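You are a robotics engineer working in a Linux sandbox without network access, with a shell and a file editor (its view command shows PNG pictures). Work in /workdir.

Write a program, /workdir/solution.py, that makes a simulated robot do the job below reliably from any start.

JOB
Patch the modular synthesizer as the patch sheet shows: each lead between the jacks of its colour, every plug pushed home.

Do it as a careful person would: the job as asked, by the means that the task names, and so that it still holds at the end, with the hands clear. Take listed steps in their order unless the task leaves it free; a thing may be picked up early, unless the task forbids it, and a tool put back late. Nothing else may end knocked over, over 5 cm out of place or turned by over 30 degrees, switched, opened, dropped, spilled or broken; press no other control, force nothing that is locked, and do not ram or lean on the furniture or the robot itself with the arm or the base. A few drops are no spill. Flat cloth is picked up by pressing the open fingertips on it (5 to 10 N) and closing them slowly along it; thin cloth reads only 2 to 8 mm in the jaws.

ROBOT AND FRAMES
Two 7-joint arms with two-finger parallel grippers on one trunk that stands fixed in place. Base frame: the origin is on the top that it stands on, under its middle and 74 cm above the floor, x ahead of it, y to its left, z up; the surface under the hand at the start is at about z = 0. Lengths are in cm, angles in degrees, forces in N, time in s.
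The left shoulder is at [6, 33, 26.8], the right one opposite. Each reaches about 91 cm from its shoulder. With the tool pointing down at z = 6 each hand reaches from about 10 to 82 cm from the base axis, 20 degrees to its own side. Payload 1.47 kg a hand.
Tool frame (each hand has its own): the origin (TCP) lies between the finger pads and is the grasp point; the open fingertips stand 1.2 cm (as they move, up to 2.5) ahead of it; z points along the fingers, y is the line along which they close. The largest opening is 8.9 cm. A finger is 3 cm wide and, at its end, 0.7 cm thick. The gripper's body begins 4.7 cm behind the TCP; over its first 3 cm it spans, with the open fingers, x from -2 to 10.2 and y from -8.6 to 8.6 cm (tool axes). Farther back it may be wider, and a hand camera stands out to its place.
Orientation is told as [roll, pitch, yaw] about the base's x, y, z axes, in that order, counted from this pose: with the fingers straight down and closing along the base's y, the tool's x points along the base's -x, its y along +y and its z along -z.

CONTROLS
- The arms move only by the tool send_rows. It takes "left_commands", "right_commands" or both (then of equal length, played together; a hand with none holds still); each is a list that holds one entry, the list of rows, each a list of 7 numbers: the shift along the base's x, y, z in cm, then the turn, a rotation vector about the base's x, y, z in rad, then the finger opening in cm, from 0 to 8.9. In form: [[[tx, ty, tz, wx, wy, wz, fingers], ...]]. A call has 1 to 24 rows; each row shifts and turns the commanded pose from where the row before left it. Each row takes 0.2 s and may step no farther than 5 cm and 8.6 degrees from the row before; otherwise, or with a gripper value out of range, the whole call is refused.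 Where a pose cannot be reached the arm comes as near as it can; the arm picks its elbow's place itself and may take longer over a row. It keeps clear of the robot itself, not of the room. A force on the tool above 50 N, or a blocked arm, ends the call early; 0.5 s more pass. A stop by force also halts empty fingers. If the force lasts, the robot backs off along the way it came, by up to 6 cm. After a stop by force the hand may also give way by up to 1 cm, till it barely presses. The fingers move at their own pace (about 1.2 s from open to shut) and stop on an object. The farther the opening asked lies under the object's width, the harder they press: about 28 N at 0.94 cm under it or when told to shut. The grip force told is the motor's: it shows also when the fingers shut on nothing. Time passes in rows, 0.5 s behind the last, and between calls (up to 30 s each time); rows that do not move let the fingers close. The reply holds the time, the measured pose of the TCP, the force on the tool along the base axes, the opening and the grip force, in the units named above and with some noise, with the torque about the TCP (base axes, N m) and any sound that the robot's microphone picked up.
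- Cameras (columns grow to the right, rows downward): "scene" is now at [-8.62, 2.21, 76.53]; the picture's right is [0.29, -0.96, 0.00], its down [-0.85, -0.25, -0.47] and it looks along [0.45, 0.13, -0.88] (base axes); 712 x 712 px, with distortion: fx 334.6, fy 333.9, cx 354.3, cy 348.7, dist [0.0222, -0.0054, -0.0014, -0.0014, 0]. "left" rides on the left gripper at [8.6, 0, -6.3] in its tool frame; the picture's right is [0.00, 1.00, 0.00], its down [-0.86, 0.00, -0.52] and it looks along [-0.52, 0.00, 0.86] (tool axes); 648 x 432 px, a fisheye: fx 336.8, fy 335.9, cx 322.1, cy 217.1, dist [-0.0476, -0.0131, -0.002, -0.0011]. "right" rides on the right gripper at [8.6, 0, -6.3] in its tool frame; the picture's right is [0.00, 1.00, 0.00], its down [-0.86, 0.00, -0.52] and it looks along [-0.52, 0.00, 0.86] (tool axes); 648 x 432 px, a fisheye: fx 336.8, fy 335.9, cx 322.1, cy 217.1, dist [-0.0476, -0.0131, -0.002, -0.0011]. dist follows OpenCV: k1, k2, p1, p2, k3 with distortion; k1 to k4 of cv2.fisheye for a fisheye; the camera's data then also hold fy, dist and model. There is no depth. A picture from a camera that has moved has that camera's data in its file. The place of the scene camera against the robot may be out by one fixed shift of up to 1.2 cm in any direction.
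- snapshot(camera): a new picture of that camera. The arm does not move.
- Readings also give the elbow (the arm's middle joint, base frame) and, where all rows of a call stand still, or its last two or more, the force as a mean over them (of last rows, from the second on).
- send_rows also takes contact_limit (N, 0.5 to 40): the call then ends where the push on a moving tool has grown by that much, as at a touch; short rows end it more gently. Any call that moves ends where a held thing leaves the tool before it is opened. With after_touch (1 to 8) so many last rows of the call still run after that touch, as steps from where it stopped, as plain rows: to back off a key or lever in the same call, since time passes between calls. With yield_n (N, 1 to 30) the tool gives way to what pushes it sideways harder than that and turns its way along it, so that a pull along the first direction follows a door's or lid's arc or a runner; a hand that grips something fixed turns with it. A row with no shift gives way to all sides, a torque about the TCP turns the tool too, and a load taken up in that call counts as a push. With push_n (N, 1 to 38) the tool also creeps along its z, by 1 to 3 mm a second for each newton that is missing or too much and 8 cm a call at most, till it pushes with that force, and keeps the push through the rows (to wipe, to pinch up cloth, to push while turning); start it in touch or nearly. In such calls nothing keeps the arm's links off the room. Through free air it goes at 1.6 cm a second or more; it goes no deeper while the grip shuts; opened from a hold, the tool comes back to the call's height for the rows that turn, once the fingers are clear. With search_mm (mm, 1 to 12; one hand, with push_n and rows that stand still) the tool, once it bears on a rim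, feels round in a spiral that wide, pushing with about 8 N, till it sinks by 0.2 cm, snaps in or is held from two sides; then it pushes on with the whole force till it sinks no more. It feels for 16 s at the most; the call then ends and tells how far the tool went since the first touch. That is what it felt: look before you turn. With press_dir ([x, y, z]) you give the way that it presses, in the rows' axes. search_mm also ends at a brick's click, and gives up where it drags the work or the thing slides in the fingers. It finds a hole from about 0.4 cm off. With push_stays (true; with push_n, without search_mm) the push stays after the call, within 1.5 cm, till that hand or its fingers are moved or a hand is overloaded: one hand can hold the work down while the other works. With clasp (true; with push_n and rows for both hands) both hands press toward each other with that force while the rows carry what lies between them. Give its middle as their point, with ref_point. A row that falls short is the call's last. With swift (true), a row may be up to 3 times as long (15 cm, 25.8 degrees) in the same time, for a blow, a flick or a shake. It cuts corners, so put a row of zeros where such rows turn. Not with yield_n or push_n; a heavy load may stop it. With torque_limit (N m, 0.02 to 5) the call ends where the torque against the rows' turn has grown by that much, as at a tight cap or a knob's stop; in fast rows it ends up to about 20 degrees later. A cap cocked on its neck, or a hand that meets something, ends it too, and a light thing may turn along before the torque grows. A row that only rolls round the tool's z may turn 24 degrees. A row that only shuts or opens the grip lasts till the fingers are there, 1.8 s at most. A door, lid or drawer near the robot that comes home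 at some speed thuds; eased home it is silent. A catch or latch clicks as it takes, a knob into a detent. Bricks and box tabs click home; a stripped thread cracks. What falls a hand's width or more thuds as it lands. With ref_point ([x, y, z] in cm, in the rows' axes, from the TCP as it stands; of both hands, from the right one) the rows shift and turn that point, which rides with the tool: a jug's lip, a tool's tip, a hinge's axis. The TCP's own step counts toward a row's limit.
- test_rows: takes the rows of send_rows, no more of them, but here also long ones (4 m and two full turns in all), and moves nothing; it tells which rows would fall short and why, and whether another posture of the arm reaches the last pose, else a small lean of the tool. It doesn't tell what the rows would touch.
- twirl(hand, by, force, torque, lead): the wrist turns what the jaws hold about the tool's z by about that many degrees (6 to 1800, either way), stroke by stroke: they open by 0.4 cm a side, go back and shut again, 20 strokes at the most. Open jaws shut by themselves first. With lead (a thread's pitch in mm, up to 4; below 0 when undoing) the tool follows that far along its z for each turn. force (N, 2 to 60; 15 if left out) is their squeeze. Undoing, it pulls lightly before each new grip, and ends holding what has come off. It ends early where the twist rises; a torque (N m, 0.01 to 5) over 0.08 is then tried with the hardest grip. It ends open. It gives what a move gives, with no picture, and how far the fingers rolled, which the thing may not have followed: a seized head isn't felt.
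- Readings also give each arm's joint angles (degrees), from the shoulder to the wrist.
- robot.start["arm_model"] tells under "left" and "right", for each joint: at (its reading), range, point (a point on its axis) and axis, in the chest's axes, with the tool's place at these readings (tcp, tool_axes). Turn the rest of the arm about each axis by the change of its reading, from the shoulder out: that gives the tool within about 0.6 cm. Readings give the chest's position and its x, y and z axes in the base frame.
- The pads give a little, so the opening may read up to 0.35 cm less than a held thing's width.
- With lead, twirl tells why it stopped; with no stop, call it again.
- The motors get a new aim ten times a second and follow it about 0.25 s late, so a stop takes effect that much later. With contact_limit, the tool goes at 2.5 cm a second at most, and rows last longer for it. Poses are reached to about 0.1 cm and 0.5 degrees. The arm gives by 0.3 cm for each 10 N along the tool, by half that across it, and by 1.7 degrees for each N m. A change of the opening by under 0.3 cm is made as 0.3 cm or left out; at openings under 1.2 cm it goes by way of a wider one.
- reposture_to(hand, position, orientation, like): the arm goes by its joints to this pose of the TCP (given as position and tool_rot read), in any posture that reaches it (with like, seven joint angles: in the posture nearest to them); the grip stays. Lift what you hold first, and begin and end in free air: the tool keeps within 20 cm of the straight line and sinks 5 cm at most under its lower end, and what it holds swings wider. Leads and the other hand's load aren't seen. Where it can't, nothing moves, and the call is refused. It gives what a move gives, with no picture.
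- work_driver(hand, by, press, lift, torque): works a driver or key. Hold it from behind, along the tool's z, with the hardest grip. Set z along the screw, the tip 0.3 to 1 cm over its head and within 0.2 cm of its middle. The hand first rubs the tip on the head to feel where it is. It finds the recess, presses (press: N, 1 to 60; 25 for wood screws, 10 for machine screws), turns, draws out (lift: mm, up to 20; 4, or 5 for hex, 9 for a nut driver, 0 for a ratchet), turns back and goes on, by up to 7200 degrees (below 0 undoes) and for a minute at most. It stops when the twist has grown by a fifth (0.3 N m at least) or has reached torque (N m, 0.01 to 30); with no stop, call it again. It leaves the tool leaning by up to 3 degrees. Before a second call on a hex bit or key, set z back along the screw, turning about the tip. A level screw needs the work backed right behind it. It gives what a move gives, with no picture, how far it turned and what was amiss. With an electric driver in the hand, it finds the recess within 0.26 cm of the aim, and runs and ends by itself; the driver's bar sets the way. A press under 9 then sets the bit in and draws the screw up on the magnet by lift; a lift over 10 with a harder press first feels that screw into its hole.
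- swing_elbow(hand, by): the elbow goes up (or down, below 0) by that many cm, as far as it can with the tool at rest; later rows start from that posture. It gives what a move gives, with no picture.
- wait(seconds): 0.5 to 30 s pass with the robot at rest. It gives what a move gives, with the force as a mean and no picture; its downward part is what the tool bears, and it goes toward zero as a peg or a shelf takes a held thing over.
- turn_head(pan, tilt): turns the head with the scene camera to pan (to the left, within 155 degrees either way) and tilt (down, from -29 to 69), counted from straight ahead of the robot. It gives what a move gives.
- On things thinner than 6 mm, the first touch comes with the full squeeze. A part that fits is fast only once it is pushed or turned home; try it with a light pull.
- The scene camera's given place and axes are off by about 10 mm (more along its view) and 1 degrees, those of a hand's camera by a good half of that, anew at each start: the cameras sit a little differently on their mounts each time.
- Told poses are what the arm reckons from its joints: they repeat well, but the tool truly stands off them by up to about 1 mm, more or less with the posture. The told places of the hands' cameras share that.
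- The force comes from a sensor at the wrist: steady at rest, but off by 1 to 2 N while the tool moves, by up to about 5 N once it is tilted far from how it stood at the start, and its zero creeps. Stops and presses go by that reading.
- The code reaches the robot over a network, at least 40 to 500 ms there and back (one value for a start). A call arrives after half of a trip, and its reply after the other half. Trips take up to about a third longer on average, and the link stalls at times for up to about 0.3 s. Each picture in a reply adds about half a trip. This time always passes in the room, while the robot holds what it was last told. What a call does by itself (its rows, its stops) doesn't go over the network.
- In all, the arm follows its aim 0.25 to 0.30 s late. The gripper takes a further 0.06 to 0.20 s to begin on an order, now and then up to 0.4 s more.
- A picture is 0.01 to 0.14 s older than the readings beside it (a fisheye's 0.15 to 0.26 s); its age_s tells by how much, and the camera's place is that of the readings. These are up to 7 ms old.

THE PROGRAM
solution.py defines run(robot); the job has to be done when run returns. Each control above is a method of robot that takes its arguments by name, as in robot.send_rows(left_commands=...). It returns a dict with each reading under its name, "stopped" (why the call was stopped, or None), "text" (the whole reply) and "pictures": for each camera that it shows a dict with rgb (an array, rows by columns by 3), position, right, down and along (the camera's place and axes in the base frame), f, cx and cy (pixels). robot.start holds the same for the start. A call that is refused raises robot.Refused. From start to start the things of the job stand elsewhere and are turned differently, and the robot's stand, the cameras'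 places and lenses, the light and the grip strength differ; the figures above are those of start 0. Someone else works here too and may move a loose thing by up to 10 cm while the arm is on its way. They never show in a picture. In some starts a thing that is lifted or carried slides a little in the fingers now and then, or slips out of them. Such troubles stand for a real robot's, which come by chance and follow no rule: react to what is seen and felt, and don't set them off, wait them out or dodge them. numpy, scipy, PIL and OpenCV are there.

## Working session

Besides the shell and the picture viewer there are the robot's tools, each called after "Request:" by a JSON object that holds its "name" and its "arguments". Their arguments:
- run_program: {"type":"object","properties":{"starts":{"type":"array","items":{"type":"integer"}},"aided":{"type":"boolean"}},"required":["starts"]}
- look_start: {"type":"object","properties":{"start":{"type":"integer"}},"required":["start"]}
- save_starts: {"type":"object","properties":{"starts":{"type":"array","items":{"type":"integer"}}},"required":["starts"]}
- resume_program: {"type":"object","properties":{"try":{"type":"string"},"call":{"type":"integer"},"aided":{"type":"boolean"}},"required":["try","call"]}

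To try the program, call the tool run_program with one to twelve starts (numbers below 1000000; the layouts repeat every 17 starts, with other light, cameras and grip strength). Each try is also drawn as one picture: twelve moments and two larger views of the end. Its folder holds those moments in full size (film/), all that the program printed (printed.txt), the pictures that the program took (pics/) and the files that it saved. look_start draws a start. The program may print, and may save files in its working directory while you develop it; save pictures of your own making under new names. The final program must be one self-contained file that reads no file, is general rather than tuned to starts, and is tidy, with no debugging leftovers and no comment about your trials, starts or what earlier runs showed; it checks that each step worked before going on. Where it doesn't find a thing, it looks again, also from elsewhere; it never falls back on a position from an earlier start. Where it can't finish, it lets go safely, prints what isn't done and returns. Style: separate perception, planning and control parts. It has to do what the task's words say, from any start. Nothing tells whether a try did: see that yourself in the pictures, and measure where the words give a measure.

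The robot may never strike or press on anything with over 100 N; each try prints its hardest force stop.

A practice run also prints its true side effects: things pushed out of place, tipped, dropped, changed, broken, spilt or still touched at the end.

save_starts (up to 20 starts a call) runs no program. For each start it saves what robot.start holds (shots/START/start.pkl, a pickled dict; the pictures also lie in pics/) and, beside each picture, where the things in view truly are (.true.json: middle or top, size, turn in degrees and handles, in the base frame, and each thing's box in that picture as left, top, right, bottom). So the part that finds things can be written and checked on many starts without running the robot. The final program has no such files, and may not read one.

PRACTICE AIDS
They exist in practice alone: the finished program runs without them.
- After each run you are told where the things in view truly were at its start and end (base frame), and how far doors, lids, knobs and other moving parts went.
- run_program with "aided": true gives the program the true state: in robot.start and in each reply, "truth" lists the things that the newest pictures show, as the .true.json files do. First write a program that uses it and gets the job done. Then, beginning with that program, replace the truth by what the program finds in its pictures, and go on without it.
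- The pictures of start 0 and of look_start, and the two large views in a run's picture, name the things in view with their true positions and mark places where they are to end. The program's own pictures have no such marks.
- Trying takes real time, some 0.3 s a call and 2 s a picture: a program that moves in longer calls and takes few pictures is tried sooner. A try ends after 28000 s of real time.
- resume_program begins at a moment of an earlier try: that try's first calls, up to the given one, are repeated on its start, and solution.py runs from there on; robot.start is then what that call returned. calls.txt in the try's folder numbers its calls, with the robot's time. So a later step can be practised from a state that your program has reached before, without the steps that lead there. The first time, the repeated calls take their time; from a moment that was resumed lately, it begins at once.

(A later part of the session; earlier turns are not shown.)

View /workdir/runs/002_start1/pics/000_scene.png

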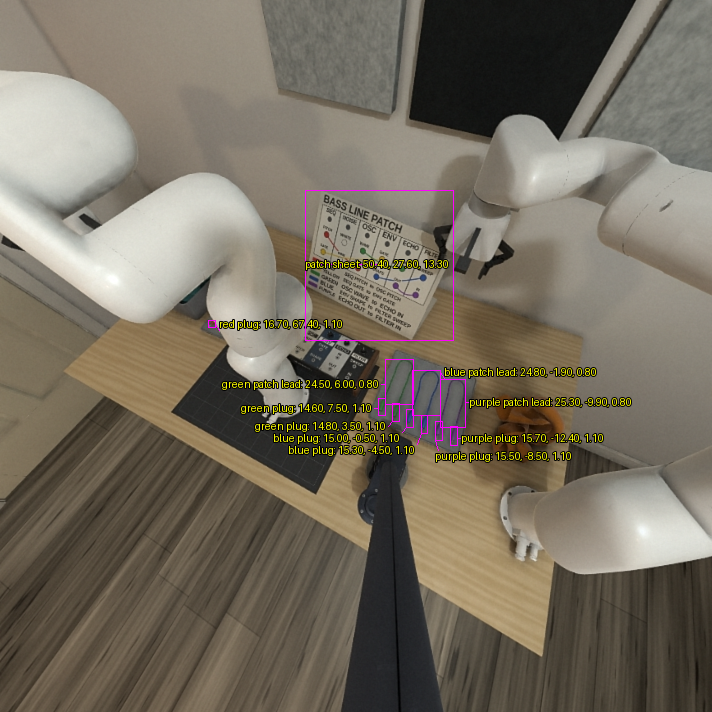

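View /workdir/runs/002_start1/pics/000_right.png

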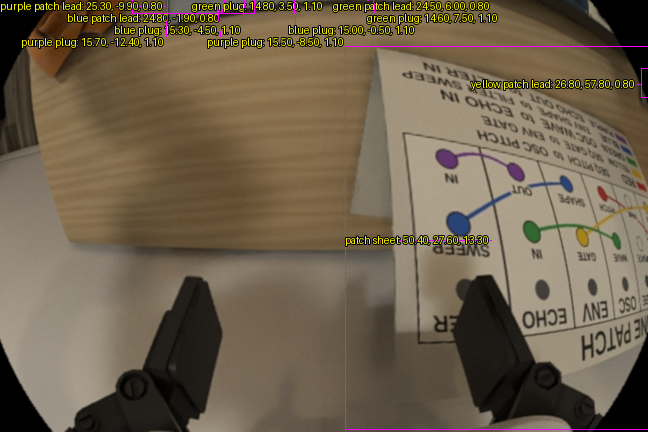

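```bash
cd /workdir; mkdir -p tmp; cat > tmp/mont.py <<'E'
import pickle, numpy as np, cv2, json
ims=[]
for s in range(17):
    d=pickle.load(open(f'shots/{s}/start.pkl','rb'))
    im=d['pictures']['scene']['rgb'][130:530,150:620,::-1].copy()
    cv2.putText(im,str(s),(5,25),0,0.9,(0,0,255),2)
    ims.append(im)
    print(s,d['left_position'],d['right_position'],d['head pan, tilt'],d['pictures']['scene']['position'],d['pictures']['scene']['f'],d['pictures']['left']['f'],d['pictures']['right']['f'], d['chest position'])
    seen={}
    for c in ['scene','left','right']:
        for t in json.load(open(f'shots/{s}/pics/000_{c}.true.json'))['things']:
            seen[(t['name'],tuple(t['centre']))]=t
    for k,t in seen.items():
        if 'lead' not in k[0]: print('    ',k,t.get('size'),t.get('yaw'),t.get('tilt'), [a for a in t if a not in('name','centre','size','yaw','tilt','box','foot_top_z')])
ims.append(np.zeros_like(ims[0]))
for k in range(2):
    cv2.imwrite(f'tmp/m{k}.png',np.vstack([np.hstack(ims[k*9+r*3:k*9+r*3+3]) for r in range(3)]))
E
python3 tmp/mont.py
```

```text
0 [17.97, 71.24, 26.63] [37.71, -10.64, 33.64] [16.6, 62.1] [-8.62  2.21 76.53] 334.6 336.8 336.8 [0.0, 0.0, 26.8]
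     ('red plug', (20.7, 57.5, 1.1)) [1.1, 1.1, 5.1] -90.0 90 []
     ('red plug', (20.7, 53.5, 1.1)) [1.1, 1.1, 5.1] -90.0 90 []
     ('yellow plug', (20.7, 49.5, 1.1)) [1.1, 1.1, 5.1] -90.0 90 []
     ('yellow plug', (20.7, 45.5, 1.1)) [1.1, 1.1, 5.1] -90.0 90 []
     ('green plug', (19.4, -1.9, 1.1)) [1.1, 1.1, 5.1] -89.0 90 []
     ('green plug', (19.5, -5.9, 1.1)) [1.1, 1.1, 5.1] -89.0 90 []
     ('blue plug', (19.6, -9.9, 1.1)) [1.1, 1.1, 5.1] -89.0 90 []
     ('blue plug', (19.7, -13.9, 1.1)) [1.1, 1.1, 5.1] -89.0 90 []
     ('purple plug', (19.8, -17.9, 1.1)) [1.1, 1.1, 5.1] -89.0 90 []
     ('purple plug', (19.9, -21.9, 1.1)) [1.1, 1.1, 5.1] -89.0 90 []
     ('teal t-shirt', (32.3, 73.2, 4.8)) None None None ['corners', 'top_z', 'own_corners', 'lies_open', 'neck']
1 [9.95, 72.87, 34.41] [46.27, 3.03, 27.54] [25.4, 61.0] [-8.89  3.38 76.68] 282.1 336.8 336.8 [-0.01, -0.01, 26.8]
     ('red plug', (16.7, 67.4, 1.1)) [1.1, 1.1, 5.1] -88.0 90 []
     ('red plug', (16.8, 63.4, 1.1)) [1.1, 1.1, 5.1] -88.0 90 []
     ('yellow plug', (17.0, 59.4, 1.1)) [1.1, 1.1, 5.1] -88.0 90 []
     ('yellow plug', (17.1, 55.4, 1.1)) [1.1, 1.1, 5.1] -88.0 90 []
     ('green plug', (14.6, 7.5, 1.1)) [1.1, 1.1, 5.1] -87.0 90 []
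     ('green plug', (14.8, 3.5, 1.1)) [1.1, 1.1, 5.1] -87.0 90 []
     ('blue plug', (15.0, -0.5, 1.1)) [1.1, 1.1, 5.1] -87.0 90 []
     ('blue plug', (15.3, -4.5, 1.1)) [1.1, 1.1, 5.1] -87.0 90 []
     ('purple plug', (15.5, -8.5, 1.1)) [1.1, 1.1, 5.1] -87.0 90 []
     ('purple plug', (15.7, -12.4, 1.1)) [1.1, 1.1, 5.1] -87.0 90 []
     ('patch sheet', (50.4, 27.6, 13.3)) [42.0, 19.3, 26.5] -96.0 0 []
2 [6.83, 73.08, 30.78] [54.94, -33.02, 30.74] [31.1, 64.8] [-9.8   3.74 76.17] 277.9 336.8 336.8 [-0.01, -0.0, 26.81]
     ('red plug', (15.6, 67.5, 1.1)) [1.1, 1.1, 5.1] -90.0 90 []
     ('red plug', (15.6, 63.5, 1.1)) [1.1, 1.1, 5.1] -90.0 90 []
     ('yellow plug', (15.6, 59.5, 1.1)) [1.1, 1.1, 5.1] -90.0 90 []
     ('yellow plug', (15.6, 55.5, 1.1)) [1.1, 1.1, 5.1] -90.0 90 []
     ('green plug', (12.7, 8.2, 1.1)) [1.1, 1.1, 5.1] -87.0 90 []
     ('green plug', (12.9, 4.2, 1.1)) [1.1, 1.1, 5.1] -87.0 90 []
     ('blue plug', (13.1, 0.2, 1.1)) [1.1, 1.1, 5.1] -87.0 90 []
     ('blue plug', (13.3, -3.8, 1.1)) [1.1, 1.1, 5.1] -87.0 90 []
     ('purple plug', (13.5, -7.8, 1.1)) [1.1, 1.1, 5.1] -87.0 90 []
     ('purple plug', (13.6, -11.8, 1.1)) [1.1, 1.1, 5.1] -87.0 90 []
     ('teal t-shirt', (27.2, 83.2, 4.8)) None None None ['corners', 'top_z', 'own_corners', 'lies_open', 'neck']
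3 [35.3, 29.8, 33.42] [39.01, -3.51, 33.29] [20.3, 57.7] [-8.15  2.9  77.13] 309.2 336.8 336.8 [-0.01, 0.01, 26.79]
     ('red plug', (27.8, 62.5, 1.1)) [1.1, 1.1, 5.1] -87.0 90 []
     ('red plug', (28.0, 58.5, 1.1)) [1.1, 1.1, 5.1] -87.0 90 []
     ('yellow plug', (28.2, 54.5, 1.1)) [1.1, 1.1, 5.1] -87.0 90 []
     ('yellow plug', (28.4, 50.5, 1.1)) [1.1, 1.1, 5.1] -87.0 90 []
     ('green plug', (25.7, 3.5, 1.1)) [1.1, 1.1, 5.1] -90.0 90 []
     ('green plug', (25.6, -0.5, 1.1)) [1.1, 1.1, 5.1] -90.0 90 []
     ('blue plug', (25.6, -4.5, 1.1)) [1.1, 1.1, 5.1] -90.0 90 []
     ('blue plug', (25.6, -8.5, 1.1)) [1.1, 1.1, 5.1] -90.0 90 []
     ('purple plug', (25.6, -12.5, 1.1)) [1.1, 1.1, 5.1] -90.0 90 []
     ('purple plug', (25.6, -16.5, 1.1)) [1.1, 1.1, 5.1] -90.0 90 []
     ('modular synthesizer', (30.8, 26.9, 3.3)) [35.9, 14.0, 6.6] -93.0 0 []
4 [17.15, 71.45, 33.62] [38.34, -7.8, 33.87] [18.2, 55.6] [-7.75  2.71 77.46] 338.4 336.8 336.8 [-0.0, -0.01, 26.8]
     ('red plug', (15.7, 57.5, 1.1)) [1.1, 1.1, 5.1] -90.0 90 []
     ('red plug', (15.7, 53.5, 1.1)) [1.1, 1.1, 5.1] -90.0 90 []
     ('yellow plug', (15.7, 49.5, 1.1)) [1.1, 1.1, 5.1] -90.0 90 []
     ('yellow plug', (15.7, 45.5, 1.1)) [1.1, 1.1, 5.1] -90.0 90 []
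     ('green plug', (15.1, -1.6, 1.1)) [1.1, 1.1, 5.1] -88.0 90 []
     ('green plug', (15.2, -5.6, 1.1)) [1.1, 1.1, 5.1] -88.0 90 []
     ('blue plug', (15.4, -9.6, 1.1)) [1.1, 1.1, 5.1] -88.0 90 []
     ('blue plug', (15.5, -13.6, 1.1)) [1.1, 1.1, 5.1] -88.0 90 []
     ('purple plug', (15.6, -17.6, 1.1)) [1.1, 1.1, 5.1] -88.0 90 []
     ('purple plug', (15.7, -21.6, 1.1)) [1.1, 1.1, 5.1] -88.0 90 []
     ('teal t-shirt', (27.3, 73.2, 4.8)) None None None ['corners', 'top_z', 'own_corners', 'lies_open', 'neck']
5 [13.63, 72.34, 30.95] [39.06, -3.03, 28.97] [21.4, 60.7] [-8.63  2.89 76.71] 370.0 336.8 336.8 [0.0, 0.0, 26.79]
     ('red plug', (15.7, 62.5, 1.1)) [1.1, 1.1, 5.1] -90.0 90 []
     ('red plug', (15.7, 58.5, 1.1)) [1.1, 1.1, 5.1] -90.0 90 []
     ('yellow plug', (15.7, 54.5, 1.1)) [1.1, 1.1, 5.1] -90.0 90 []
     ('yellow plug', (15.7, 50.5, 1.1)) [1.1, 1.1, 5.1] -90.0 90 []
     ('green plug', (15.7, 3.5, 1.1)) [1.1, 1.1, 5.1] -90.0 90 []
     ('green plug', (15.6, -0.5, 1.1)) [1.1, 1.1, 5.1] -90.0 90 []
     ('blue plug', (15.6, -4.5, 1.1)) [1.1, 1.1, 5.1] -90.0 90 []
     ('blue plug', (15.6, -8.5, 1.1)) [1.1, 1.1, 5.1] -90.0 90 []
     ('purple plug', (15.6, -12.5, 1.1)) [1.1, 1.1, 5.1] -90.0 90 []
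     ('purple plug', (15.6, -16.5, 1.1)) [1.1, 1.1, 5.1] -90.0 90 []
     ('teal t-shirt', (27.3, 78.2, 4.8)) None None None ['corners', 'top_z', 'own_corners', 'lies_open', 'neck']
6 [10.19, 72.85, 30.22] [46.33, 0.92, 34.6] [26.1, 60.7] [-8.9   3.48 76.71] 282.4 336.8 336.8 [0.01, 0.01, 26.79]
     ('red plug', (17.2, 67.4, 1.1)) [1.1, 1.1, 5.1] -88.0 90 []
     ('red plug', (17.3, 63.4, 1.1)) [1.1, 1.1, 5.1] -88.0 90 []
     ('yellow plug', (17.5, 59.4, 1.1)) [1.1, 1.1, 5.1] -88.0 90 []
     ('yellow plug', (17.6, 55.4, 1.1)) [1.1, 1.1, 5.1] -88.0 90 []
     ('green plug', (15.7, 8.5, 1.1)) [1.1, 1.1, 5.1] -90.0 90 []
     ('green plug', (15.7, 4.5, 1.1)) [1.1, 1.1, 5.1] -90.0 90 []
     ('blue plug', (15.6, 0.5, 1.1)) [1.1, 1.1, 5.1] -90.0 90 []
     ('blue plug', (15.6, -3.5, 1.1)) [1.1, 1.1, 5.1] -90.0 90 []
     ('purple plug', (15.6, -7.5, 1.1)) [1.1, 1.1, 5.1] -90.0 90 []
     ('purple plug', (15.6, -11.5, 1.1)) [1.1, 1.1, 5.1] -90.0 90 []
     ('teal t-shirt', (27.3, 83.2, 4.8)) None None None ['corners', 'top_z', 'own_corners', 'lies_open', 'neck']
7 [14.6, 72.12, 30.78] [46.28, 0.05, 36.04] [21.7, 58.2] [-8.29  3.07 77.07] 367.4 336.8 336.8 [0.01, -0.0, 26.79]
     ('red plug', (19.7, 62.5, 1.1)) [1.1, 1.1, 5.1] -89.0 90 []
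     ('red plug', (19.8, 58.5, 1.1)) [1.1, 1.1, 5.1] -89.0 90 []
     ('yellow plug', (19.9, 54.5, 1.1)) [1.1, 1.1, 5.1] -89.0 90 []
     ('yellow plug', (20.0, 50.5, 1.1)) [1.1, 1.1, 5.1] -89.0 90 []
     ('green plug', (20.6, 3.5, 1.1)) [1.1, 1.1, 5.1] -90.0 90 []
     ('green plug', (20.6, -0.5, 1.1)) [1.1, 1.1, 5.1] -90.0 90 []
     ('blue plug', (20.6, -4.5, 1.1)) [1.1, 1.1, 5.1] -90.0 90 []
     ('blue plug', (20.6, -8.5, 1.1)) [1.1, 1.1, 5.1] -90.0 90 []
     ('purple plug', (20.6, -12.5, 1.1)) [1.1, 1.1, 5.1] -90.0 90 []
     ('purple plug', (20.6, -16.5, 1.1)) [1.1, 1.1, 5.1] -90.0 90 []
     ('teal t-shirt', (32.2, 78.2, 4.8)) None None None ['corners', 'top_z', 'own_corners', 'lies_open', 'neck']
8 [37.72, 26.86, 35.94] [39.01, -3.35, 29.25] [21.3, 60.2] [-8.56  2.91 76.78] 338.3 336.8 336.8 [0.0, 0.02, 26.81]
     ('red plug', (20.7, 62.5, 1.1)) [1.1, 1.1, 5.1] -90.0 90 []
     ('red plug', (20.7, 58.5, 1.1)) [1.1, 1.1, 5.1] -90.0 90 []
     ('yellow plug', (20.7, 54.5, 1.1)) [1.1, 1.1, 5.1] -90.0 90 []
     ('yellow plug', (20.7, 50.5, 1.1)) [1.1, 1.1, 5.1] -90.0 90 []
     ('green plug', (20.7, 3.5, 1.1)) [1.1, 1.1, 5.1] -90.0 90 []
     ('green plug', (20.6, -0.5, 1.1)) [1.1, 1.1, 5.1] -90.0 90 []
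     ('blue plug', (20.6, -4.5, 1.1)) [1.1, 1.1, 5.1] -90.0 90 []
     ('blue plug', (20.6, -8.5, 1.1)) [1.1, 1.1, 5.1] -90.0 90 []
     ('purple plug', (20.6, -12.5, 1.1)) [1.1, 1.1, 5.1] -90.0 90 []
     ('purple plug', (20.6, -16.5, 1.1)) [1.1, 1.1, 5.1] -90.0 90 []
9 [34.29, 31.06, 34.62] [46.31, 0.39, 29.28] [21.9, 53.4] [-7.65  3.36 77.8 ] 287.3 336.8 336.8 [-0.02, 0.01, 26.81]
     ('red plug', (25.7, 62.5, 1.1)) [1.1, 1.1, 5.1] -90.0 90 []
     ('red plug', (25.7, 58.5, 1.1)) [1.1, 1.1, 5.1] -90.0 90 []
     ('yellow plug', (25.7, 54.5, 1.1)) [1.1, 1.1, 5.1] -90.0 90 []
     ('yellow plug', (25.7, 50.5, 1.1)) [1.1, 1.1, 5.1] -90.0 90 []
     ('green plug', (26.1, 2.4, 1.1)) [1.1, 1.1, 5.1] -98.0 90 []
     ('green plug', (25.5, -1.5, 1.1)) [1.1, 1.1, 5.1] -98.0 90 []
     ('blue plug', (25.0, -5.5, 1.1)) [1.1, 1.1, 5.1] -98.0 90 []
     ('blue plug', (24.4, -9.5, 1.1)) [1.1, 1.1, 5.1] -98.0 90 []
     ('purple plug', (23.9, -13.4, 1.1)) [1.1, 1.1, 5.1] -98.0 90 []
     ('purple plug', (23.3, -17.4, 1.1)) [1.1, 1.1, 5.1] -98.0 90 []
     ('modular synthesizer', (32.3, 26.3, 3.3)) [35.9, 14.0, 6.6] -96.0 0 []
10 [12.7, 72.49, 29.76] [46.24, -0.75, 36.37] [21.9, 56.2] [-8.03  3.2  77.36] 318.8 336.8 336.8 [0.01, -0.01, 26.81]
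     ('red plug', (25.7, 67.5, 1.1)) [1.1, 1.1, 5.1] -90.0 90 []
     ('red plug', (25.7, 63.5, 1.1)) [1.1, 1.1, 5.1] -90.0 90 []
     ('yellow plug', (25.7, 59.5, 1.1)) [1.1, 1.1, 5.1] -90.0 90 []
     ('yellow plug', (25.7, 55.5, 1.1)) [1.1, 1.1, 5.1] -90.0 90 []
     ('green plug', (25.7, 8.5, 1.1)) [1.1, 1.1, 5.1] -90.0 90 []
     ('green plug', (25.7, 4.5, 1.1)) [1.1, 1.1, 5.1] -90.0 90 []
     ('blue plug', (25.6, 0.5, 1.1)) [1.1, 1.1, 5.1] -90.0 90 []
     ('blue plug', (25.6, -3.5, 1.1)) [1.1, 1.1, 5.1] -90.0 90 []
     ('purple plug', (25.6, -7.5, 1.1)) [1.1, 1.1, 5.1] -90.0 90 []
     ('purple plug', (25.6, -11.5, 1.1)) [1.1, 1.1, 5.1] -90.0 90 []
     ('teal t-shirt', (37.3, 83.2, 4.8)) None None None ['corners', 'top_z', 'own_corners', 'lies_open', 'neck']
11 [11.37, 72.72, 26.63] [38.94, -4.34, 33.72] [23.7, 54.2] [-7.87  3.57 77.66] 365.3 336.8 336.8 [0.01, 0.0, 26.81]
     ('red plug', (20.9, 67.3, 1.1)) [1.1, 1.1, 5.1] -88.0 90 []
     ('red plug', (21.0, 63.3, 1.1)) [1.1, 1.1, 5.1] -88.0 90 []
     ('yellow plug', (21.2, 59.3, 1.1)) [1.1, 1.1, 5.1] -88.0 90 []
     ('yellow plug', (21.3, 55.3, 1.1)) [1.1, 1.1, 5.1] -88.0 90 []
     ('green plug', (20.2, 7.8, 1.1)) [1.1, 1.1, 5.1] -92.0 90 []
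     ('green plug', (20.0, 3.8, 1.1)) [1.1, 1.1, 5.1] -92.0 90 []
     ('blue plug', (19.9, -0.2, 1.1)) [1.1, 1.1, 5.1] -92.0 90 []
     ('blue plug', (19.8, -4.2, 1.1)) [1.1, 1.1, 5.1] -92.0 90 []
     ('purple plug', (19.6, -8.2, 1.1)) [1.1, 1.1, 5.1] -92.0 90 []
     ('purple plug', (19.5, -12.2, 1.1)) [1.1, 1.1, 5.1] -92.0 90 []
     ('teal t-shirt', (32.3, 83.2, 4.8)) None None None ['corners', 'top_z', 'own_corners', 'lies_open', 'neck']
12 [17.98, 71.27, 30.47] [49.35, -10.91, 28.08] [14.8, 58.6] [-8.03  2.11 77.02] 304.0 336.8 336.8 [0.0, 0.01, 26.81]
     ('red plug', (20.7, 57.5, 1.1)) [1.1, 1.1, 5.1] -90.0 90 []
     ('red plug', (20.7, 53.5, 1.1)) [1.1, 1.1, 5.1] -90.0 90 []
     ('yellow plug', (20.7, 49.5, 1.1)) [1.1, 1.1, 5.1] -90.0 90 []
     ('yellow plug', (20.7, 45.5, 1.1)) [1.1, 1.1, 5.1] -90.0 90 []
     ('green plug', (21.4, -2.2, 1.1)) [1.1, 1.1, 5.1] -95.0 90 []
     ('green plug', (21.1, -6.2, 1.1)) [1.1, 1.1, 5.1] -95.0 90 []
     ('blue plug', (20.7, -10.2, 1.1)) [1.1, 1.1, 5.1] -95.0 90 []
     ('blue plug', (20.4, -14.2, 1.1)) [1.1, 1.1, 5.1] -95.0 90 []
     ('purple plug', (20.0, -18.1, 1.1)) [1.1, 1.1, 5.1] -95.0 90 []
     ('purple plug', (19.7, -22.1, 1.1)) [1.1, 1.1, 5.1] -95.0 90 []
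     ('teal t-shirt', (32.3, 73.2, 4.8)) None None None ['corners', 'top_z', 'own_corners', 'lies_open', 'neck']
13 [13.41, 72.32, 29.77] [46.24, -2.75, 36.17] [21.0, 63.2] [-8.98  2.7  76.38] 322.3 336.8 336.8 [-0.01, 0.01, 26.81]
     ('red plug', (15.7, 62.5, 1.1)) [1.1, 1.1, 5.1] -90.0 90 []
     ('red plug', (15.7, 58.5, 1.1)) [1.1, 1.1, 5.1] -90.0 90 []
     ('yellow plug', (15.7, 54.5, 1.1)) [1.1, 1.1, 5.1] -90.0 90 []
     ('yellow plug', (15.7, 50.5, 1.1)) [1.1, 1.1, 5.1] -90.0 90 []
     ('green plug', (15.7, 3.5, 1.1)) [1.1, 1.1, 5.1] -90.0 90 []
     ('green plug', (15.6, -0.5, 1.1)) [1.1, 1.1, 5.1] -90.0 90 []
     ('blue plug', (15.6, -4.5, 1.1)) [1.1, 1.1, 5.1] -90.0 90 []
     ('blue plug', (15.6, -8.5, 1.1)) [1.1, 1.1, 5.1] -90.0 90 []
     ('purple plug', (15.6, -12.5, 1.1)) [1.1, 1.1, 5.1] -90.0 90 []
     ('purple plug', (15.6, -16.5, 1.1)) [1.1, 1.1, 5.1] -90.0 90 []
     ('teal t-shirt', (27.3, 78.2, 4.8)) None None None ['corners', 'top_z', 'own_corners', 'lies_open', 'neck']
14 [42.37, 34.93, 29.66] [51.19, -0.14, 32.5] [23.7, 53.2] [-7.75  3.63 77.82] 375.2 336.8 336.8 [0.01, 0.01, 26.79]
     ('red plug', (20.7, 67.5, 1.1)) [1.1, 1.1, 5.1] -90.0 90 []
     ('red plug', (20.7, 63.5, 1.1)) [1.1, 1.1, 5.1] -90.0 90 []
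     ('yellow plug', (20.7, 59.5, 1.1)) [1.1, 1.1, 5.1] -90.0 90 []
     ('yellow plug', (20.7, 55.5, 1.1)) [1.1, 1.1, 5.1] -90.0 90 []
     ('green plug', (20.7, 8.5, 1.1)) [1.1, 1.1, 5.1] -90.0 90 []
     ('green plug', (20.7, 4.5, 1.1)) [1.1, 1.1, 5.1] -90.0 90 []
     ('blue plug', (20.6, 0.5, 1.1)) [1.1, 1.1, 5.1] -90.0 90 []
     ('blue plug', (20.6, -3.5, 1.1)) [1.1, 1.1, 5.1] -90.0 90 []
     ('purple plug', (20.6, -7.5, 1.1)) [1.1, 1.1, 5.1] -90.0 90 []
     ('purple plug', (20.6, -11.5, 1.1)) [1.1, 1.1, 5.1] -90.0 90 []
     ('patch sheet', (57.9, 24.1, 13.3)) [42.0, 19.3, 26.5] -89.0 0 []
15 [13.13, 72.42, 27.83] [46.25, 1.46, 26.44] [23.0, 59.3] [-8.52  3.18 76.91] 297.4 336.8 336.8 [0.0, -0.01, 26.8]
     ('red plug', (20.7, 62.5, 1.1)) [1.1, 1.1, 5.1] -90.0 90 []
     ('red plug', (20.7, 58.5, 1.1)) [1.1, 1.1, 5.1] -90.0 90 []
     ('yellow plug', (20.7, 54.5, 1.1)) [1.1, 1.1, 5.1] -90.0 90 []
     ('yellow plug', (20.7, 50.5, 1.1)) [1.1, 1.1, 5.1] -90.0 90 []
     ('green plug', (21.3, 2.4, 1.1)) [1.1, 1.1, 5.1] -99.0 90 []
     ('green plug', (20.7, -1.5, 1.1)) [1.1, 1.1, 5.1] -99.0 90 []
     ('blue plug', (20.1, -5.5, 1.1)) [1.1, 1.1, 5.1] -99.0 90 []
     ('blue plug', (19.5, -9.4, 1.1)) [1.1, 1.1, 5.1] -99.0 90 []
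     ('purple plug', (18.8, -13.4, 1.1)) [1.1, 1.1, 5.1] -99.0 90 []
     ('purple plug', (18.2, -17.3, 1.1)) [1.1, 1.1, 5.1] -99.0 90 []
     ('patch sheet', (57.1, 20.0, 13.3)) [42.0, 19.3, 26.5] -87.0 0 []
16 [14.69, 72.11, 30.17] [38.95, -3.94, 32.39] [21.7, 59.2] [-8.44  3.02 76.92] 339.5 336.8 336.8 [-0.01, 0.0, 26.81]
     ('red plug', (20.7, 62.5, 1.1)) [1.1, 1.1, 5.1] -90.0 90 []
     ('red plug', (20.7, 58.5, 1.1)) [1.1, 1.1, 5.1] -90.0 90 []
     ('yellow plug', (20.7, 54.5, 1.1)) [1.1, 1.1, 5.1] -90.0 90 []
     ('yellow plug', (20.7, 50.5, 1.1)) [1.1, 1.1, 5.1] -90.0 90 []
     ('green plug', (22.5, 2.5, 1.1)) [1.1, 1.1, 5.1] -100.0 90 []
     ('green plug', (21.8, -1.4, 1.1)) [1.1, 1.1, 5.1] -100.0 90 []
     ('blue plug', (21.1, -5.3, 1.1)) [1.1, 1.1, 5.1] -100.0 90 []
     ('blue plug', (20.4, -9.3, 1.1)) [1.1, 1.1, 5.1] -100.0 90 []
     ('purple plug', (19.6, -13.2, 1.1)) [1.1, 1.1, 5.1] -100.0 90 []
     ('purple plug', (18.9, -17.1, 1.1)) [1.1, 1.1, 5.1] -100.0 90 []
     ('teal t-shirt', (32.3, 78.2, 4.8)) None None None ['corners', 'top_z', 'own_corners', 'lies_open', 'neck']
```

View /workdir/tmp/m0.png

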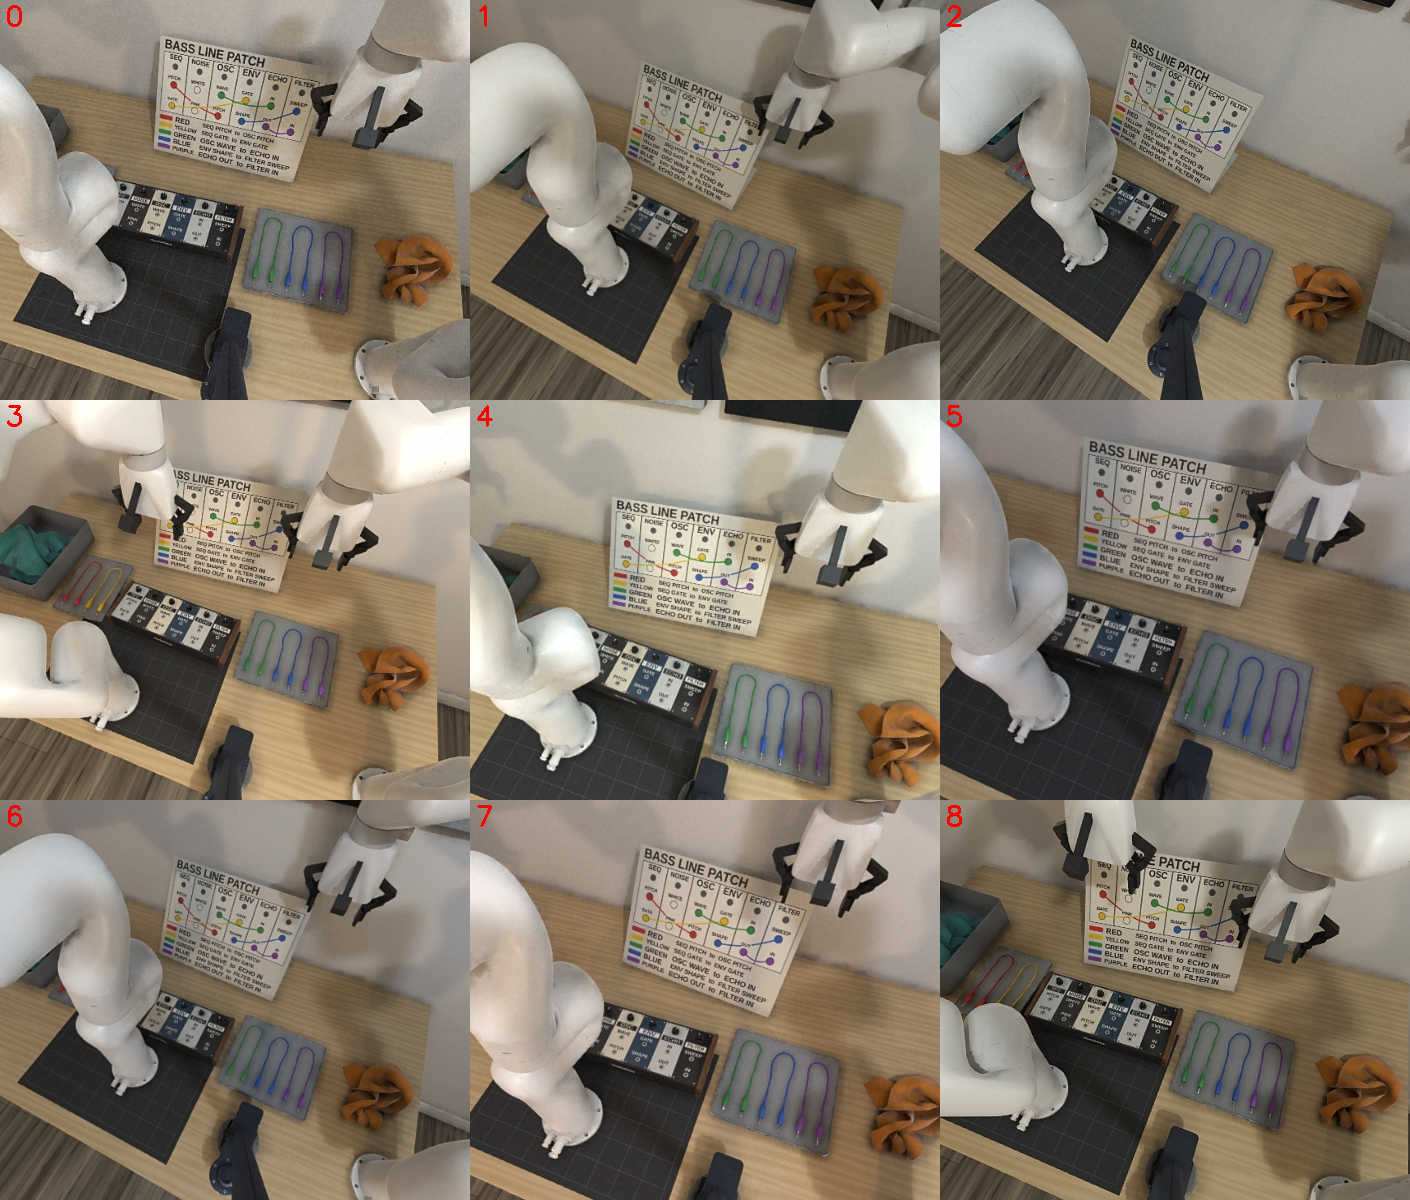

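View /workdir/tmp/m1.png

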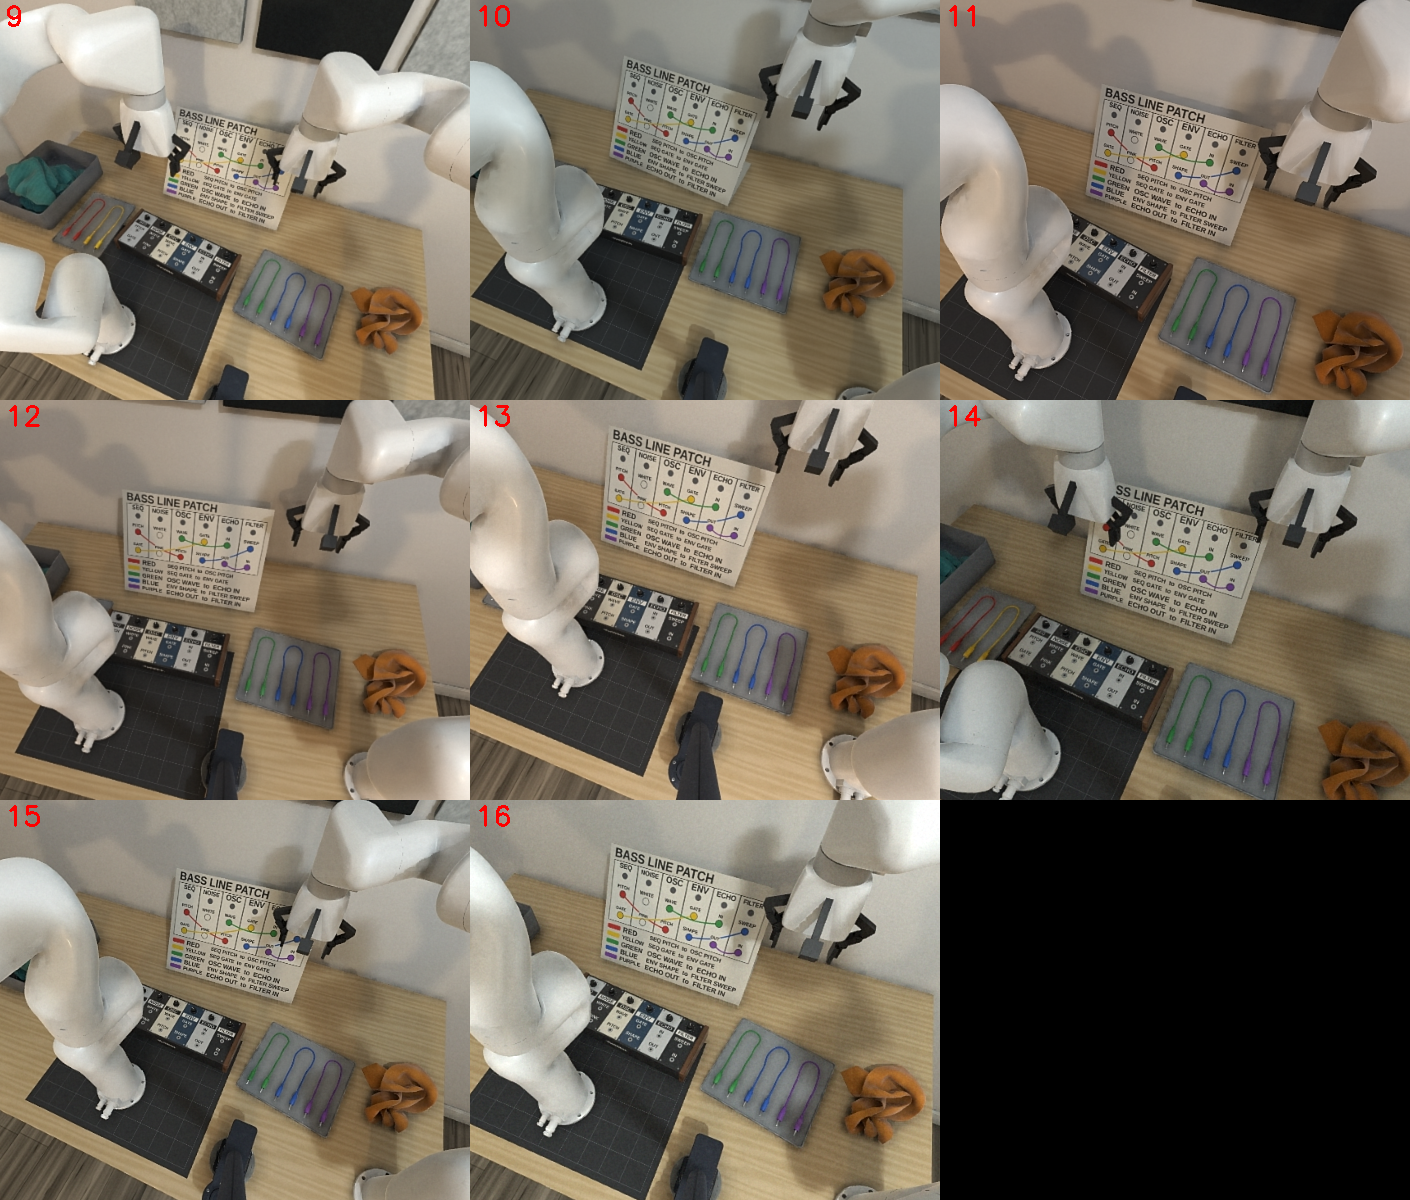

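```bash
cd /workdir; mkdir -p dev; cat > dev/xlib.py <<'E'
import numpy as np, cv2, pickle, time
from scipy.spatial.transform import Rotation as Rot
R0=np.diag([-1.,1.,-1.])
def rpy2R(r): return Rot.from_euler('xyz',r,degrees=True).as_matrix()@R0
def R2rpy(R): return Rot.from_matrix(R@R0).as_euler('xyz',degrees=True)
def toolR(yaw,pitch): return rpy2R([0,pitch,yaw])
class X:
    def __init__(s,robot):
        s.r=robot; s.last=robot.start; s.grip={h:robot.start[h+'_gripper_width'] for h in('left','right')}; s.n=0; s.log=[]
        s.state=dict(robot.start)
    def upd(s,rep,show=False):
        s.last=rep; s.state.update(rep)
        if show: print(rep['text'])
        if rep.get('stopped'): print('STOPPED',rep['stopped'])
        return rep
    def pose(s,h): return np.array(s.state[h+'_position'],float),rpy2R(s.state[h+'_tool_rot'])
    def rows(s,h,p,R,grip=None,step=3.,ang=7.):
        p0,Ra=s.pose(h); p=np.array(p,float)
        if R is None: R=Ra
        w=Rot.from_matrix(R@Ra.T).as_rotvec()
        n=int(max(1,np.ceil(np.linalg.norm(p-p0)/step),np.ceil(np.degrees(np.linalg.norm(w))/ang)))
        if grip is not None: s.grip[h]=grip
        return [[*map(float,(p-p0)/n),*map(float,w/n),float(min(8.9,s.grip[h]))]]*n
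    def move(s,h,p,R=None,grip=None,step=3.,ang=7.,show=False,**kw):
        rows=s.rows(h,p,R,grip,step,ang)
        for i in range(0,len(rows),24):
            rep=s.upd(s.r.send_rows(**{h+'_commands':[rows[i:i+24]]},**kw),show)
            if rep['stopped']: break
        print('move',h,np.round(p,2),'->',rep[h+'_position'],rep[h+'_tool_rot'],'q',rep[h+'_joint angles'],'F',rep[h+'_ft_force'],'w',rep[h+'_gripper_width'],'t',rep['t'])
        return rep
    def fingers(s,h,w,n=1):
        s.grip[h]=w
        rep=s.upd(s.r.send_rows(**{h+'_commands':[[[0,0,0,0,0,0,w]]*n]}))
        print('fingers',h,w,rep[h+'_gripper_width'],rep[h+'_gripper_force'],rep[h+'_ft_force'])
        return rep
    def snap(s,cam,name=None):
        rep=s.upd(s.r.snapshot(camera=cam)); pic=rep['pictures'][cam]
        name=name or f'{s.n:02d}_{cam}'; s.n+=1
        pickle.dump({k:v for k,v in rep.items()},open(name+'.pkl','wb'))
        return pic
E
cat > dev/e1.py <<'E'
def run(robot):
    import os; print(os.getcwd(), os.listdir('.'))
    x=X(robot)
    x.move('left',[32,55,30],toolR(0,0),show=True)
    x.snap('left'); print(x.last.keys()); print(x.last['text']); print(x.last.get('truth'))
    x.snap('scene')
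    x.move('right',[30,12,30],toolR(0,0))
    x.move('right',[30,24,30],toolR(0,20))
    x.snap('right')
    x.move('right',[30,20,16],toolR(0,30))
    x.snap('right'); print(x.last.get('truth'))
    x.move('right',[30,12,12],toolR(0,0))
    x.snap('right')
    x.move('right',[30,12,30],toolR(0,0))
    x.move('right',[26,-6,25],toolR(0,30))
    x.snap('right')
    x.move('right',[27,-4.5,6],toolR(0,30))
    x.snap('right')
    x.fingers('right',2.5)
    x.snap('right')
    x.fingers('right',0)
    x.snap('right')
    x.move('right',[26,-6,25],toolR(0,0))
    x.move('left',[32,35,30],toolR(-90,-40))
    x.move('right',[32,15,28],toolR(0,0))
    x.snap('left')
    x.snap('scene')
E
cat dev/xlib.py dev/e1.py > solution.py
```

```text
(no output)
```

Request:
{"name": "run_program", "arguments": {"starts": [3], "aided": true}}

```text
start 3: the program ran to its end; ended at 31 s after 24 calls; force stops 0; side effects: none; picture: runs/003_start3/film.png
truly, at the start (base frame, cm): red patch lead middle [37.7, 60.9, 0.8]; red plug middle [27.8, 62.5, 1.1], turned -87.0 degrees; red plug middle [28.0, 58.5, 1.1], turned -87.0 degrees; yellow patch lead middle [38.0, 52.9, 0.8]; yellow plug middle [28.2, 54.5, 1.1], turned -87.0 degrees; yellow plug middle [28.4, 50.5, 1.1], turned -87.0 degrees; green patch lead middle [35.4, 1.5, 0.8]; green plug middle [25.7, 3.5, 1.1], turned -90.0 degrees; green plug middle [25.6, -0.5, 1.1], turned -90.0 degrees; blue patch lead middle [35.4, -6.5, 0.8]; blue plug middle [25.6, -4.5, 1.1], turned -90.0 degrees; blue plug middle [25.6, -8.5, 1.1], turned -90.0 degrees; purple patch lead middle [35.4, -14.5, 0.8]; purple plug middle [25.6, -12.5, 1.1], turned -90.0 degrees; purple plug middle [25.6, -16.5, 1.1],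 turned -90.0 degrees; modular synthesizer middle [30.8, 26.9, 3.3], turned -93.0 degrees
truly, at the end (base frame, cm): red patch lead middle [37.7, 60.9, 0.8]; red plug middle [27.8, 62.5, 1.1], turned -87.0 degrees; red plug middle [28.0, 58.5, 1.1], turned -87.0 degrees; yellow patch lead middle [38.0, 52.9, 0.8]; yellow plug middle [28.2, 54.5, 1.1], turned -87.0 degrees; yellow plug middle [28.4, 50.5, 1.1], turned -87.0 degrees; green patch lead middle [35.4, 1.5, 0.8]; green plug middle [25.7, 3.5, 1.1], turned -90.0 degrees; green plug middle [25.6, -0.5, 1.1], turned -90.0 degrees; blue patch lead middle [35.4, -6.5, 0.8]; blue plug middle [25.6, -4.5, 1.1], turned -90.0 degrees; blue plug middle [25.6, -8.5, 1.1], turned -90.0 degrees; purple patch lead middle [35.4, -14.5, 0.8]; purple plug middle [25.6, -12.5, 1.1], turned -90.0 degrees; purple plug middle [25.6, -16.5, 1.1], turned -90.0 degrees; modular synthesizer middle [30.8, 26.9, 3.3], turned -93.0 degrees
 lead', 'centre': [35.4, 1.5, 0.8], 'corners': [[28.0, -0.5, 1.1], [41.4, -0.4, 0.7], [41.6, 2.8, 0.7], [28.0, 3.5, 1.1]], 'top_z': 1.1}, {'name': 'green plug', 'centre': [25.7, 3.5, 1.1], 'size': [1.1, 1.1, 5.1], 'yaw': -90.0, 'tilt': 90, 'foot_top_z': [0.5, 1.6]}, {'name': 'green plug', 'centre': [25.6, -0.5, 1.1], 'size': [1.1, 1.1, 5.1], 'yaw': -90.0, 'tilt': 90, 'foot_top_z': [0.5, 1.6]}, {'name': 'blue patch lead', 'centre': [35.4, -6.5, 0.8], 'corners': [[28.0, -8.5, 1.1], [40.8, -8.4, 0.7], [41.0, -5.1, 0.7], [28.0, -4.5, 1.1]], 'top_z': 1.1}, {'name': 'blue plug', 'centre': [25.6, -4.5, 1.1], 'size': [1.1, 1.1, 5.1], 'yaw': -90.0, 'tilt': 90, 'foot_top_z': [0.5, 1.6]}, {'name': 'blue plug', 'centre': [25.6, -8.5, 1.1], 'size': [1.1, 1.1, 5.1], 'yaw': -90.0, 'tilt': 90, 'foot_top_z': [0.5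, 1.6]}, {'name': 'purple patch lead', 'centre': [35.4, -14.5, 0.8], 'corners': [[28.0, -16.5, 1.1], [41.3, -15.7, 0.7], [41.3, -12.8, 0.7], [28.0, -12.5, 1.1]], 'top_z': 1.1}, {'name': 'purple plug', 'centre': [25.6, -12.5, 1.1], 'size': [1.1, 1.1, 5.1], 'yaw': -90.0, 'tilt': 90, 'foot_top_z': [0.5, 1.6]}, {'name': 'purple plug', 'centre': [25.6, -16.5, 1.1], 'size': [1.1, 1.1, 5.1], 'yaw': -90.0, 'tilt': 90, 'foot_top_z': [0.5, 1.6]}, {'name': 'modular synthesizer', 'centre': [30.8, 26.9, 3.3], 'size': [35.9, 14.0, 6.6], 'yaw': -93.0, 'tilt': 0, 'foot_top_z': [0.0, 6.6]}]
move right [30 12 12] -> [30.05, 11.99, 11.92] [0.0, 0.1, 0.2] q [49.2, 15.6, 13.3, 116.6, -4.7, 48.3, -115.0] F [0.0, -0.2, -0.1] w 8.89 t 11.4
move right [30 12 30] -> [29.99, 12.01, 29.97] [0.0, 0.1, 0.3] q [47.3, 6.3, 15.6, 97.8, -1.6, 76.2, -117.1] F [0.2, 0.2, -0.4] w 8.89 t 13.9
move right [26 -6 25] -> [26.03, -6.01, 25.07] [-0.1, 30.0, -0.3] q [35.5, -8.6, 4.1, 122.9, 19.1, 89.8, -144.5] F [-0.1, -0.2, -0.2] w 8.89 t 16.0
move right [27.  -4.5  6. ] -> [26.99, -4.51, 5.93] [-0.2, 30.1, -0.2] q [36.1, 12.2, 6.5, 133.0, 21.5, 59.8, -152.2] F [0.3, -0.3, -0.8] w 8.89 t 18.5
fingers right 2.5 2.54 0.1 [0.0, -0.1, -0.5]
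fingers right 0 0.0 21.3 [0.1, -0.2, -0.4]
move right [26 -6 25] -> [26.01, -5.95, 25.0] [0.1, -0.1, 0.1] q [42.7, -27.5, 9.3, 139.0, 4.6, 68.1, -130.8] F [0.1, 0.0, -0.4] w 0.0 t 25.3
move left [32 35 30] -> [32.01, 44.17, 30.16] [-8.9, -21.1, -45.1] q [91.7, -115.7, -28.0, 129.7, -53.0, 131.6, -175.4] F [-0.1, 0.3, -0.3] w 8.89 t 27.7
move right [32 15 28] -> [32.0, 15.02, 27.97] [-0.1, 0.1, 0.2] q [46.4, 14.1, 17.5, 91.4, -4.3, 75.2, -115.7] F [0.5, 0.0, 0.0] w 0.0 t 30.0
```

```bash
cd /workdir; ls runs/003_start3 runs/003_start3/*/ ; head -c 2500 runs/003_start3/printed.txt; echo; cat runs/003_start3/calls.txt | cut -c1-150 | head -30
```

```text
runs/003_start3:
00_left.pkl
01_scene.pkl
02_right.pkl
03_right.pkl
04_right.pkl
05_right.pkl
06_right.pkl
07_right.pkl
08_right.pkl
09_left.pkl
10_scene.pkl
calls.txt
film
film.png
pics
printed.txt
solution.py

runs/003_start3/film/:
00_0s.png
01_3s.png
02_3s.png
03_9s.png
04_16s.png
05_16s.png
06_21s.png
07_21s.png
08_28s.png
09_31s.png
10_31s.png
11_31s.png

runs/003_start3/pics/:
000_left.json
000_left.png
000_right.json
000_right.png
000_scene.json
000_scene.png
002_left.json
002_left.png
003_scene.json
003_scene.png
006_right.json
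006_right.png
009_right.json
009_right.png
011_right.json
011_right.png
015_right.json
015_right.png
017_right.json
017_right.png
019_right.json
019_right.png
022_right.json
022_right.png
027_left.json
027_left.png
028_scene.json
028_scene.png
/workdir/runs/003_start3 ['.link', 'solution.py', 'printed.txt', 'pics']
t: 2.5
left_position: [31.99, 55.03, 29.96]
left_tool_rot: [-0.1, 0.1, -0.1]
left_ft_force: [0.0, 0.1, 0.1]
left_moment: [-0.01, 0.0, 0.0]
left_gripper_width: 8.89
left_gripper_force: 0.0
left_joint angles: [52.2, -71.0, -50.5, 125.2, -49.8, 107.8, -169.3]
left_elbow: [-7.11, 56.49, 39.51]
right_position: [39.0, -3.51, 33.28]
right_tool_rot: [0.0, 0.0, -0.1]
right_ft_force: [-0.1, 0.1, 0.1]
right_moment: [-0.01, -0.01, 0.0]
right_gripper_width: 8.89
right_gripper_force: 0.1
right_joint angles: [38.1, -7.2, 3.4, 107.6, 0.4, 79.5, -138.5]
right_elbow: [6.98, -31.81, 56.49]
left joints allow a turn about the tool's z of: [30.0, -360.0]
chest position: [-0.01, 0.01, 26.79]
chest axes: [[1.0, 0.0, 0.0], [0.0, 1.0, 0.0], [0.0, 0.0, 1.0]]
head pan, tilt: [20.3, 57.7]
move left [32 55 30] -> [31.99, 55.03, 29.96] [-0.1, 0.1, -0.1] q [52.2, -71.0, -50.5, 125.2, -49.8, 107.8, -169.3] F [0.0, 0.1, 0.1] w 8.89 t 2.5
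dict_keys(['stopped', 'text', 'taken', 'truth', 'pictures'])
taken
[{'name': 'red patch lead', 'centre': [37.7, 60.9, 0.8], 'corners': [[30.3, 58.6, 1.1], [43.6, 59.5, 0.7], [43.5, 62.9, 0.7], [30.2, 62.6, 1.1]], 'top_z': 1.1}, {'name': 'red plug', 'centre': [27.8, 62.5, 1.1], 'size': [1.1, 1.1, 5.1], 'yaw': -87.0, 'tilt': 90, 'foot_top_z': [0.5, 1.6]}, {'name': 'red plug', 'centre': [28.0, 58.5, 1.1], 'size': [1.1, 1.1, 5.1], 'yaw': -87.0, 'tilt': 90, 'foot_top_z': [0.5, 1.6]}, {'name': 'yellow patch lead', 'centre': [38.0, 52.9, 0.8], 'corners': [[30.7, 50.6, 1.1], [44.0, 52.0, 0.7], [43.8, 54.9, 0.7], [30.5, 54.6, 1.1]], 'top_z': 1.1}, {'name': 'yellow plug', 'centre': [28.2, 54.5, 1.1], 'size': [1.1, 1.1, 5.1], 'yaw': -87.0, 'tilt': 90, 'foot_top_z': [0.5, 1.6]}, {'name': 'yellow plug', 'centre': [28.4, 50.5, 1.1], 'size': [1.1, 1.1, 5.1], 'yaw': -87.0, 'tilt': 90, 'foot_top_z': [0.5, 1.6]}, {'name': 'green patch lead', 'centre': [35.4, 1.5, 0.8], 'corners': [[28.0, -0.5, 1.1], [41.4, -0.4, 0.7], [41.6, 2.8, 0.7], [28.0, 3.5, 1.1]], 'top_z': 1.1}, {'name': 'green plug', 'centre': [25.7, 3.5, 1.1], 'size': [1.1, 1.1, 5.1], 'yaw': -90.0, 'tilt': 90, 'foot_top_z': [0.5, 1.6]}, {'name': 'green plug', 'centre': [25.6, -0.5, 1.1], 'size': [1.1, 1.1, 5.1], 'yaw': -90.0, 'tilt': 90, 'foot_top_z': [0.5, 1.6]}, {'name': 'blue patch lead', 'centre': [35.4, -6.5, 0.8], 'corners': [[28.0, -8.5, 1.1], [40.8, -8.4, 0.7], [41.0, -5.1, 0.7], [28.0, -4.5, 1.1]], 'top_z': 1.1}, {'name': 'blue plug',
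1 2.5 s send_rows
2 2.8 s snapshot
3 3.1 s snapshot
4 5.4 s send_rows
5 7.1 s send_rows
6 7.3 s snapshot
7 9.3 s send_rows
8 9.5 s snapshot
9 11.4 s send_rows
10 11.6 s snapshot
11 13.9 s send_rows
12 16.0 s send_rows
13 16.2 s snapshot
14 18.5 s send_rows
15 18.8 s snapshot
16 20.9 s send_rows
17 21.1 s snapshot
18 22.8 s send_rows
19 23.0 s snapshot
20 25.3 s send_rows
21 27.7 s send_rows
22 30.0 s send_rows
23 30.2 s snapshot
24 30.6 s snapshot
```

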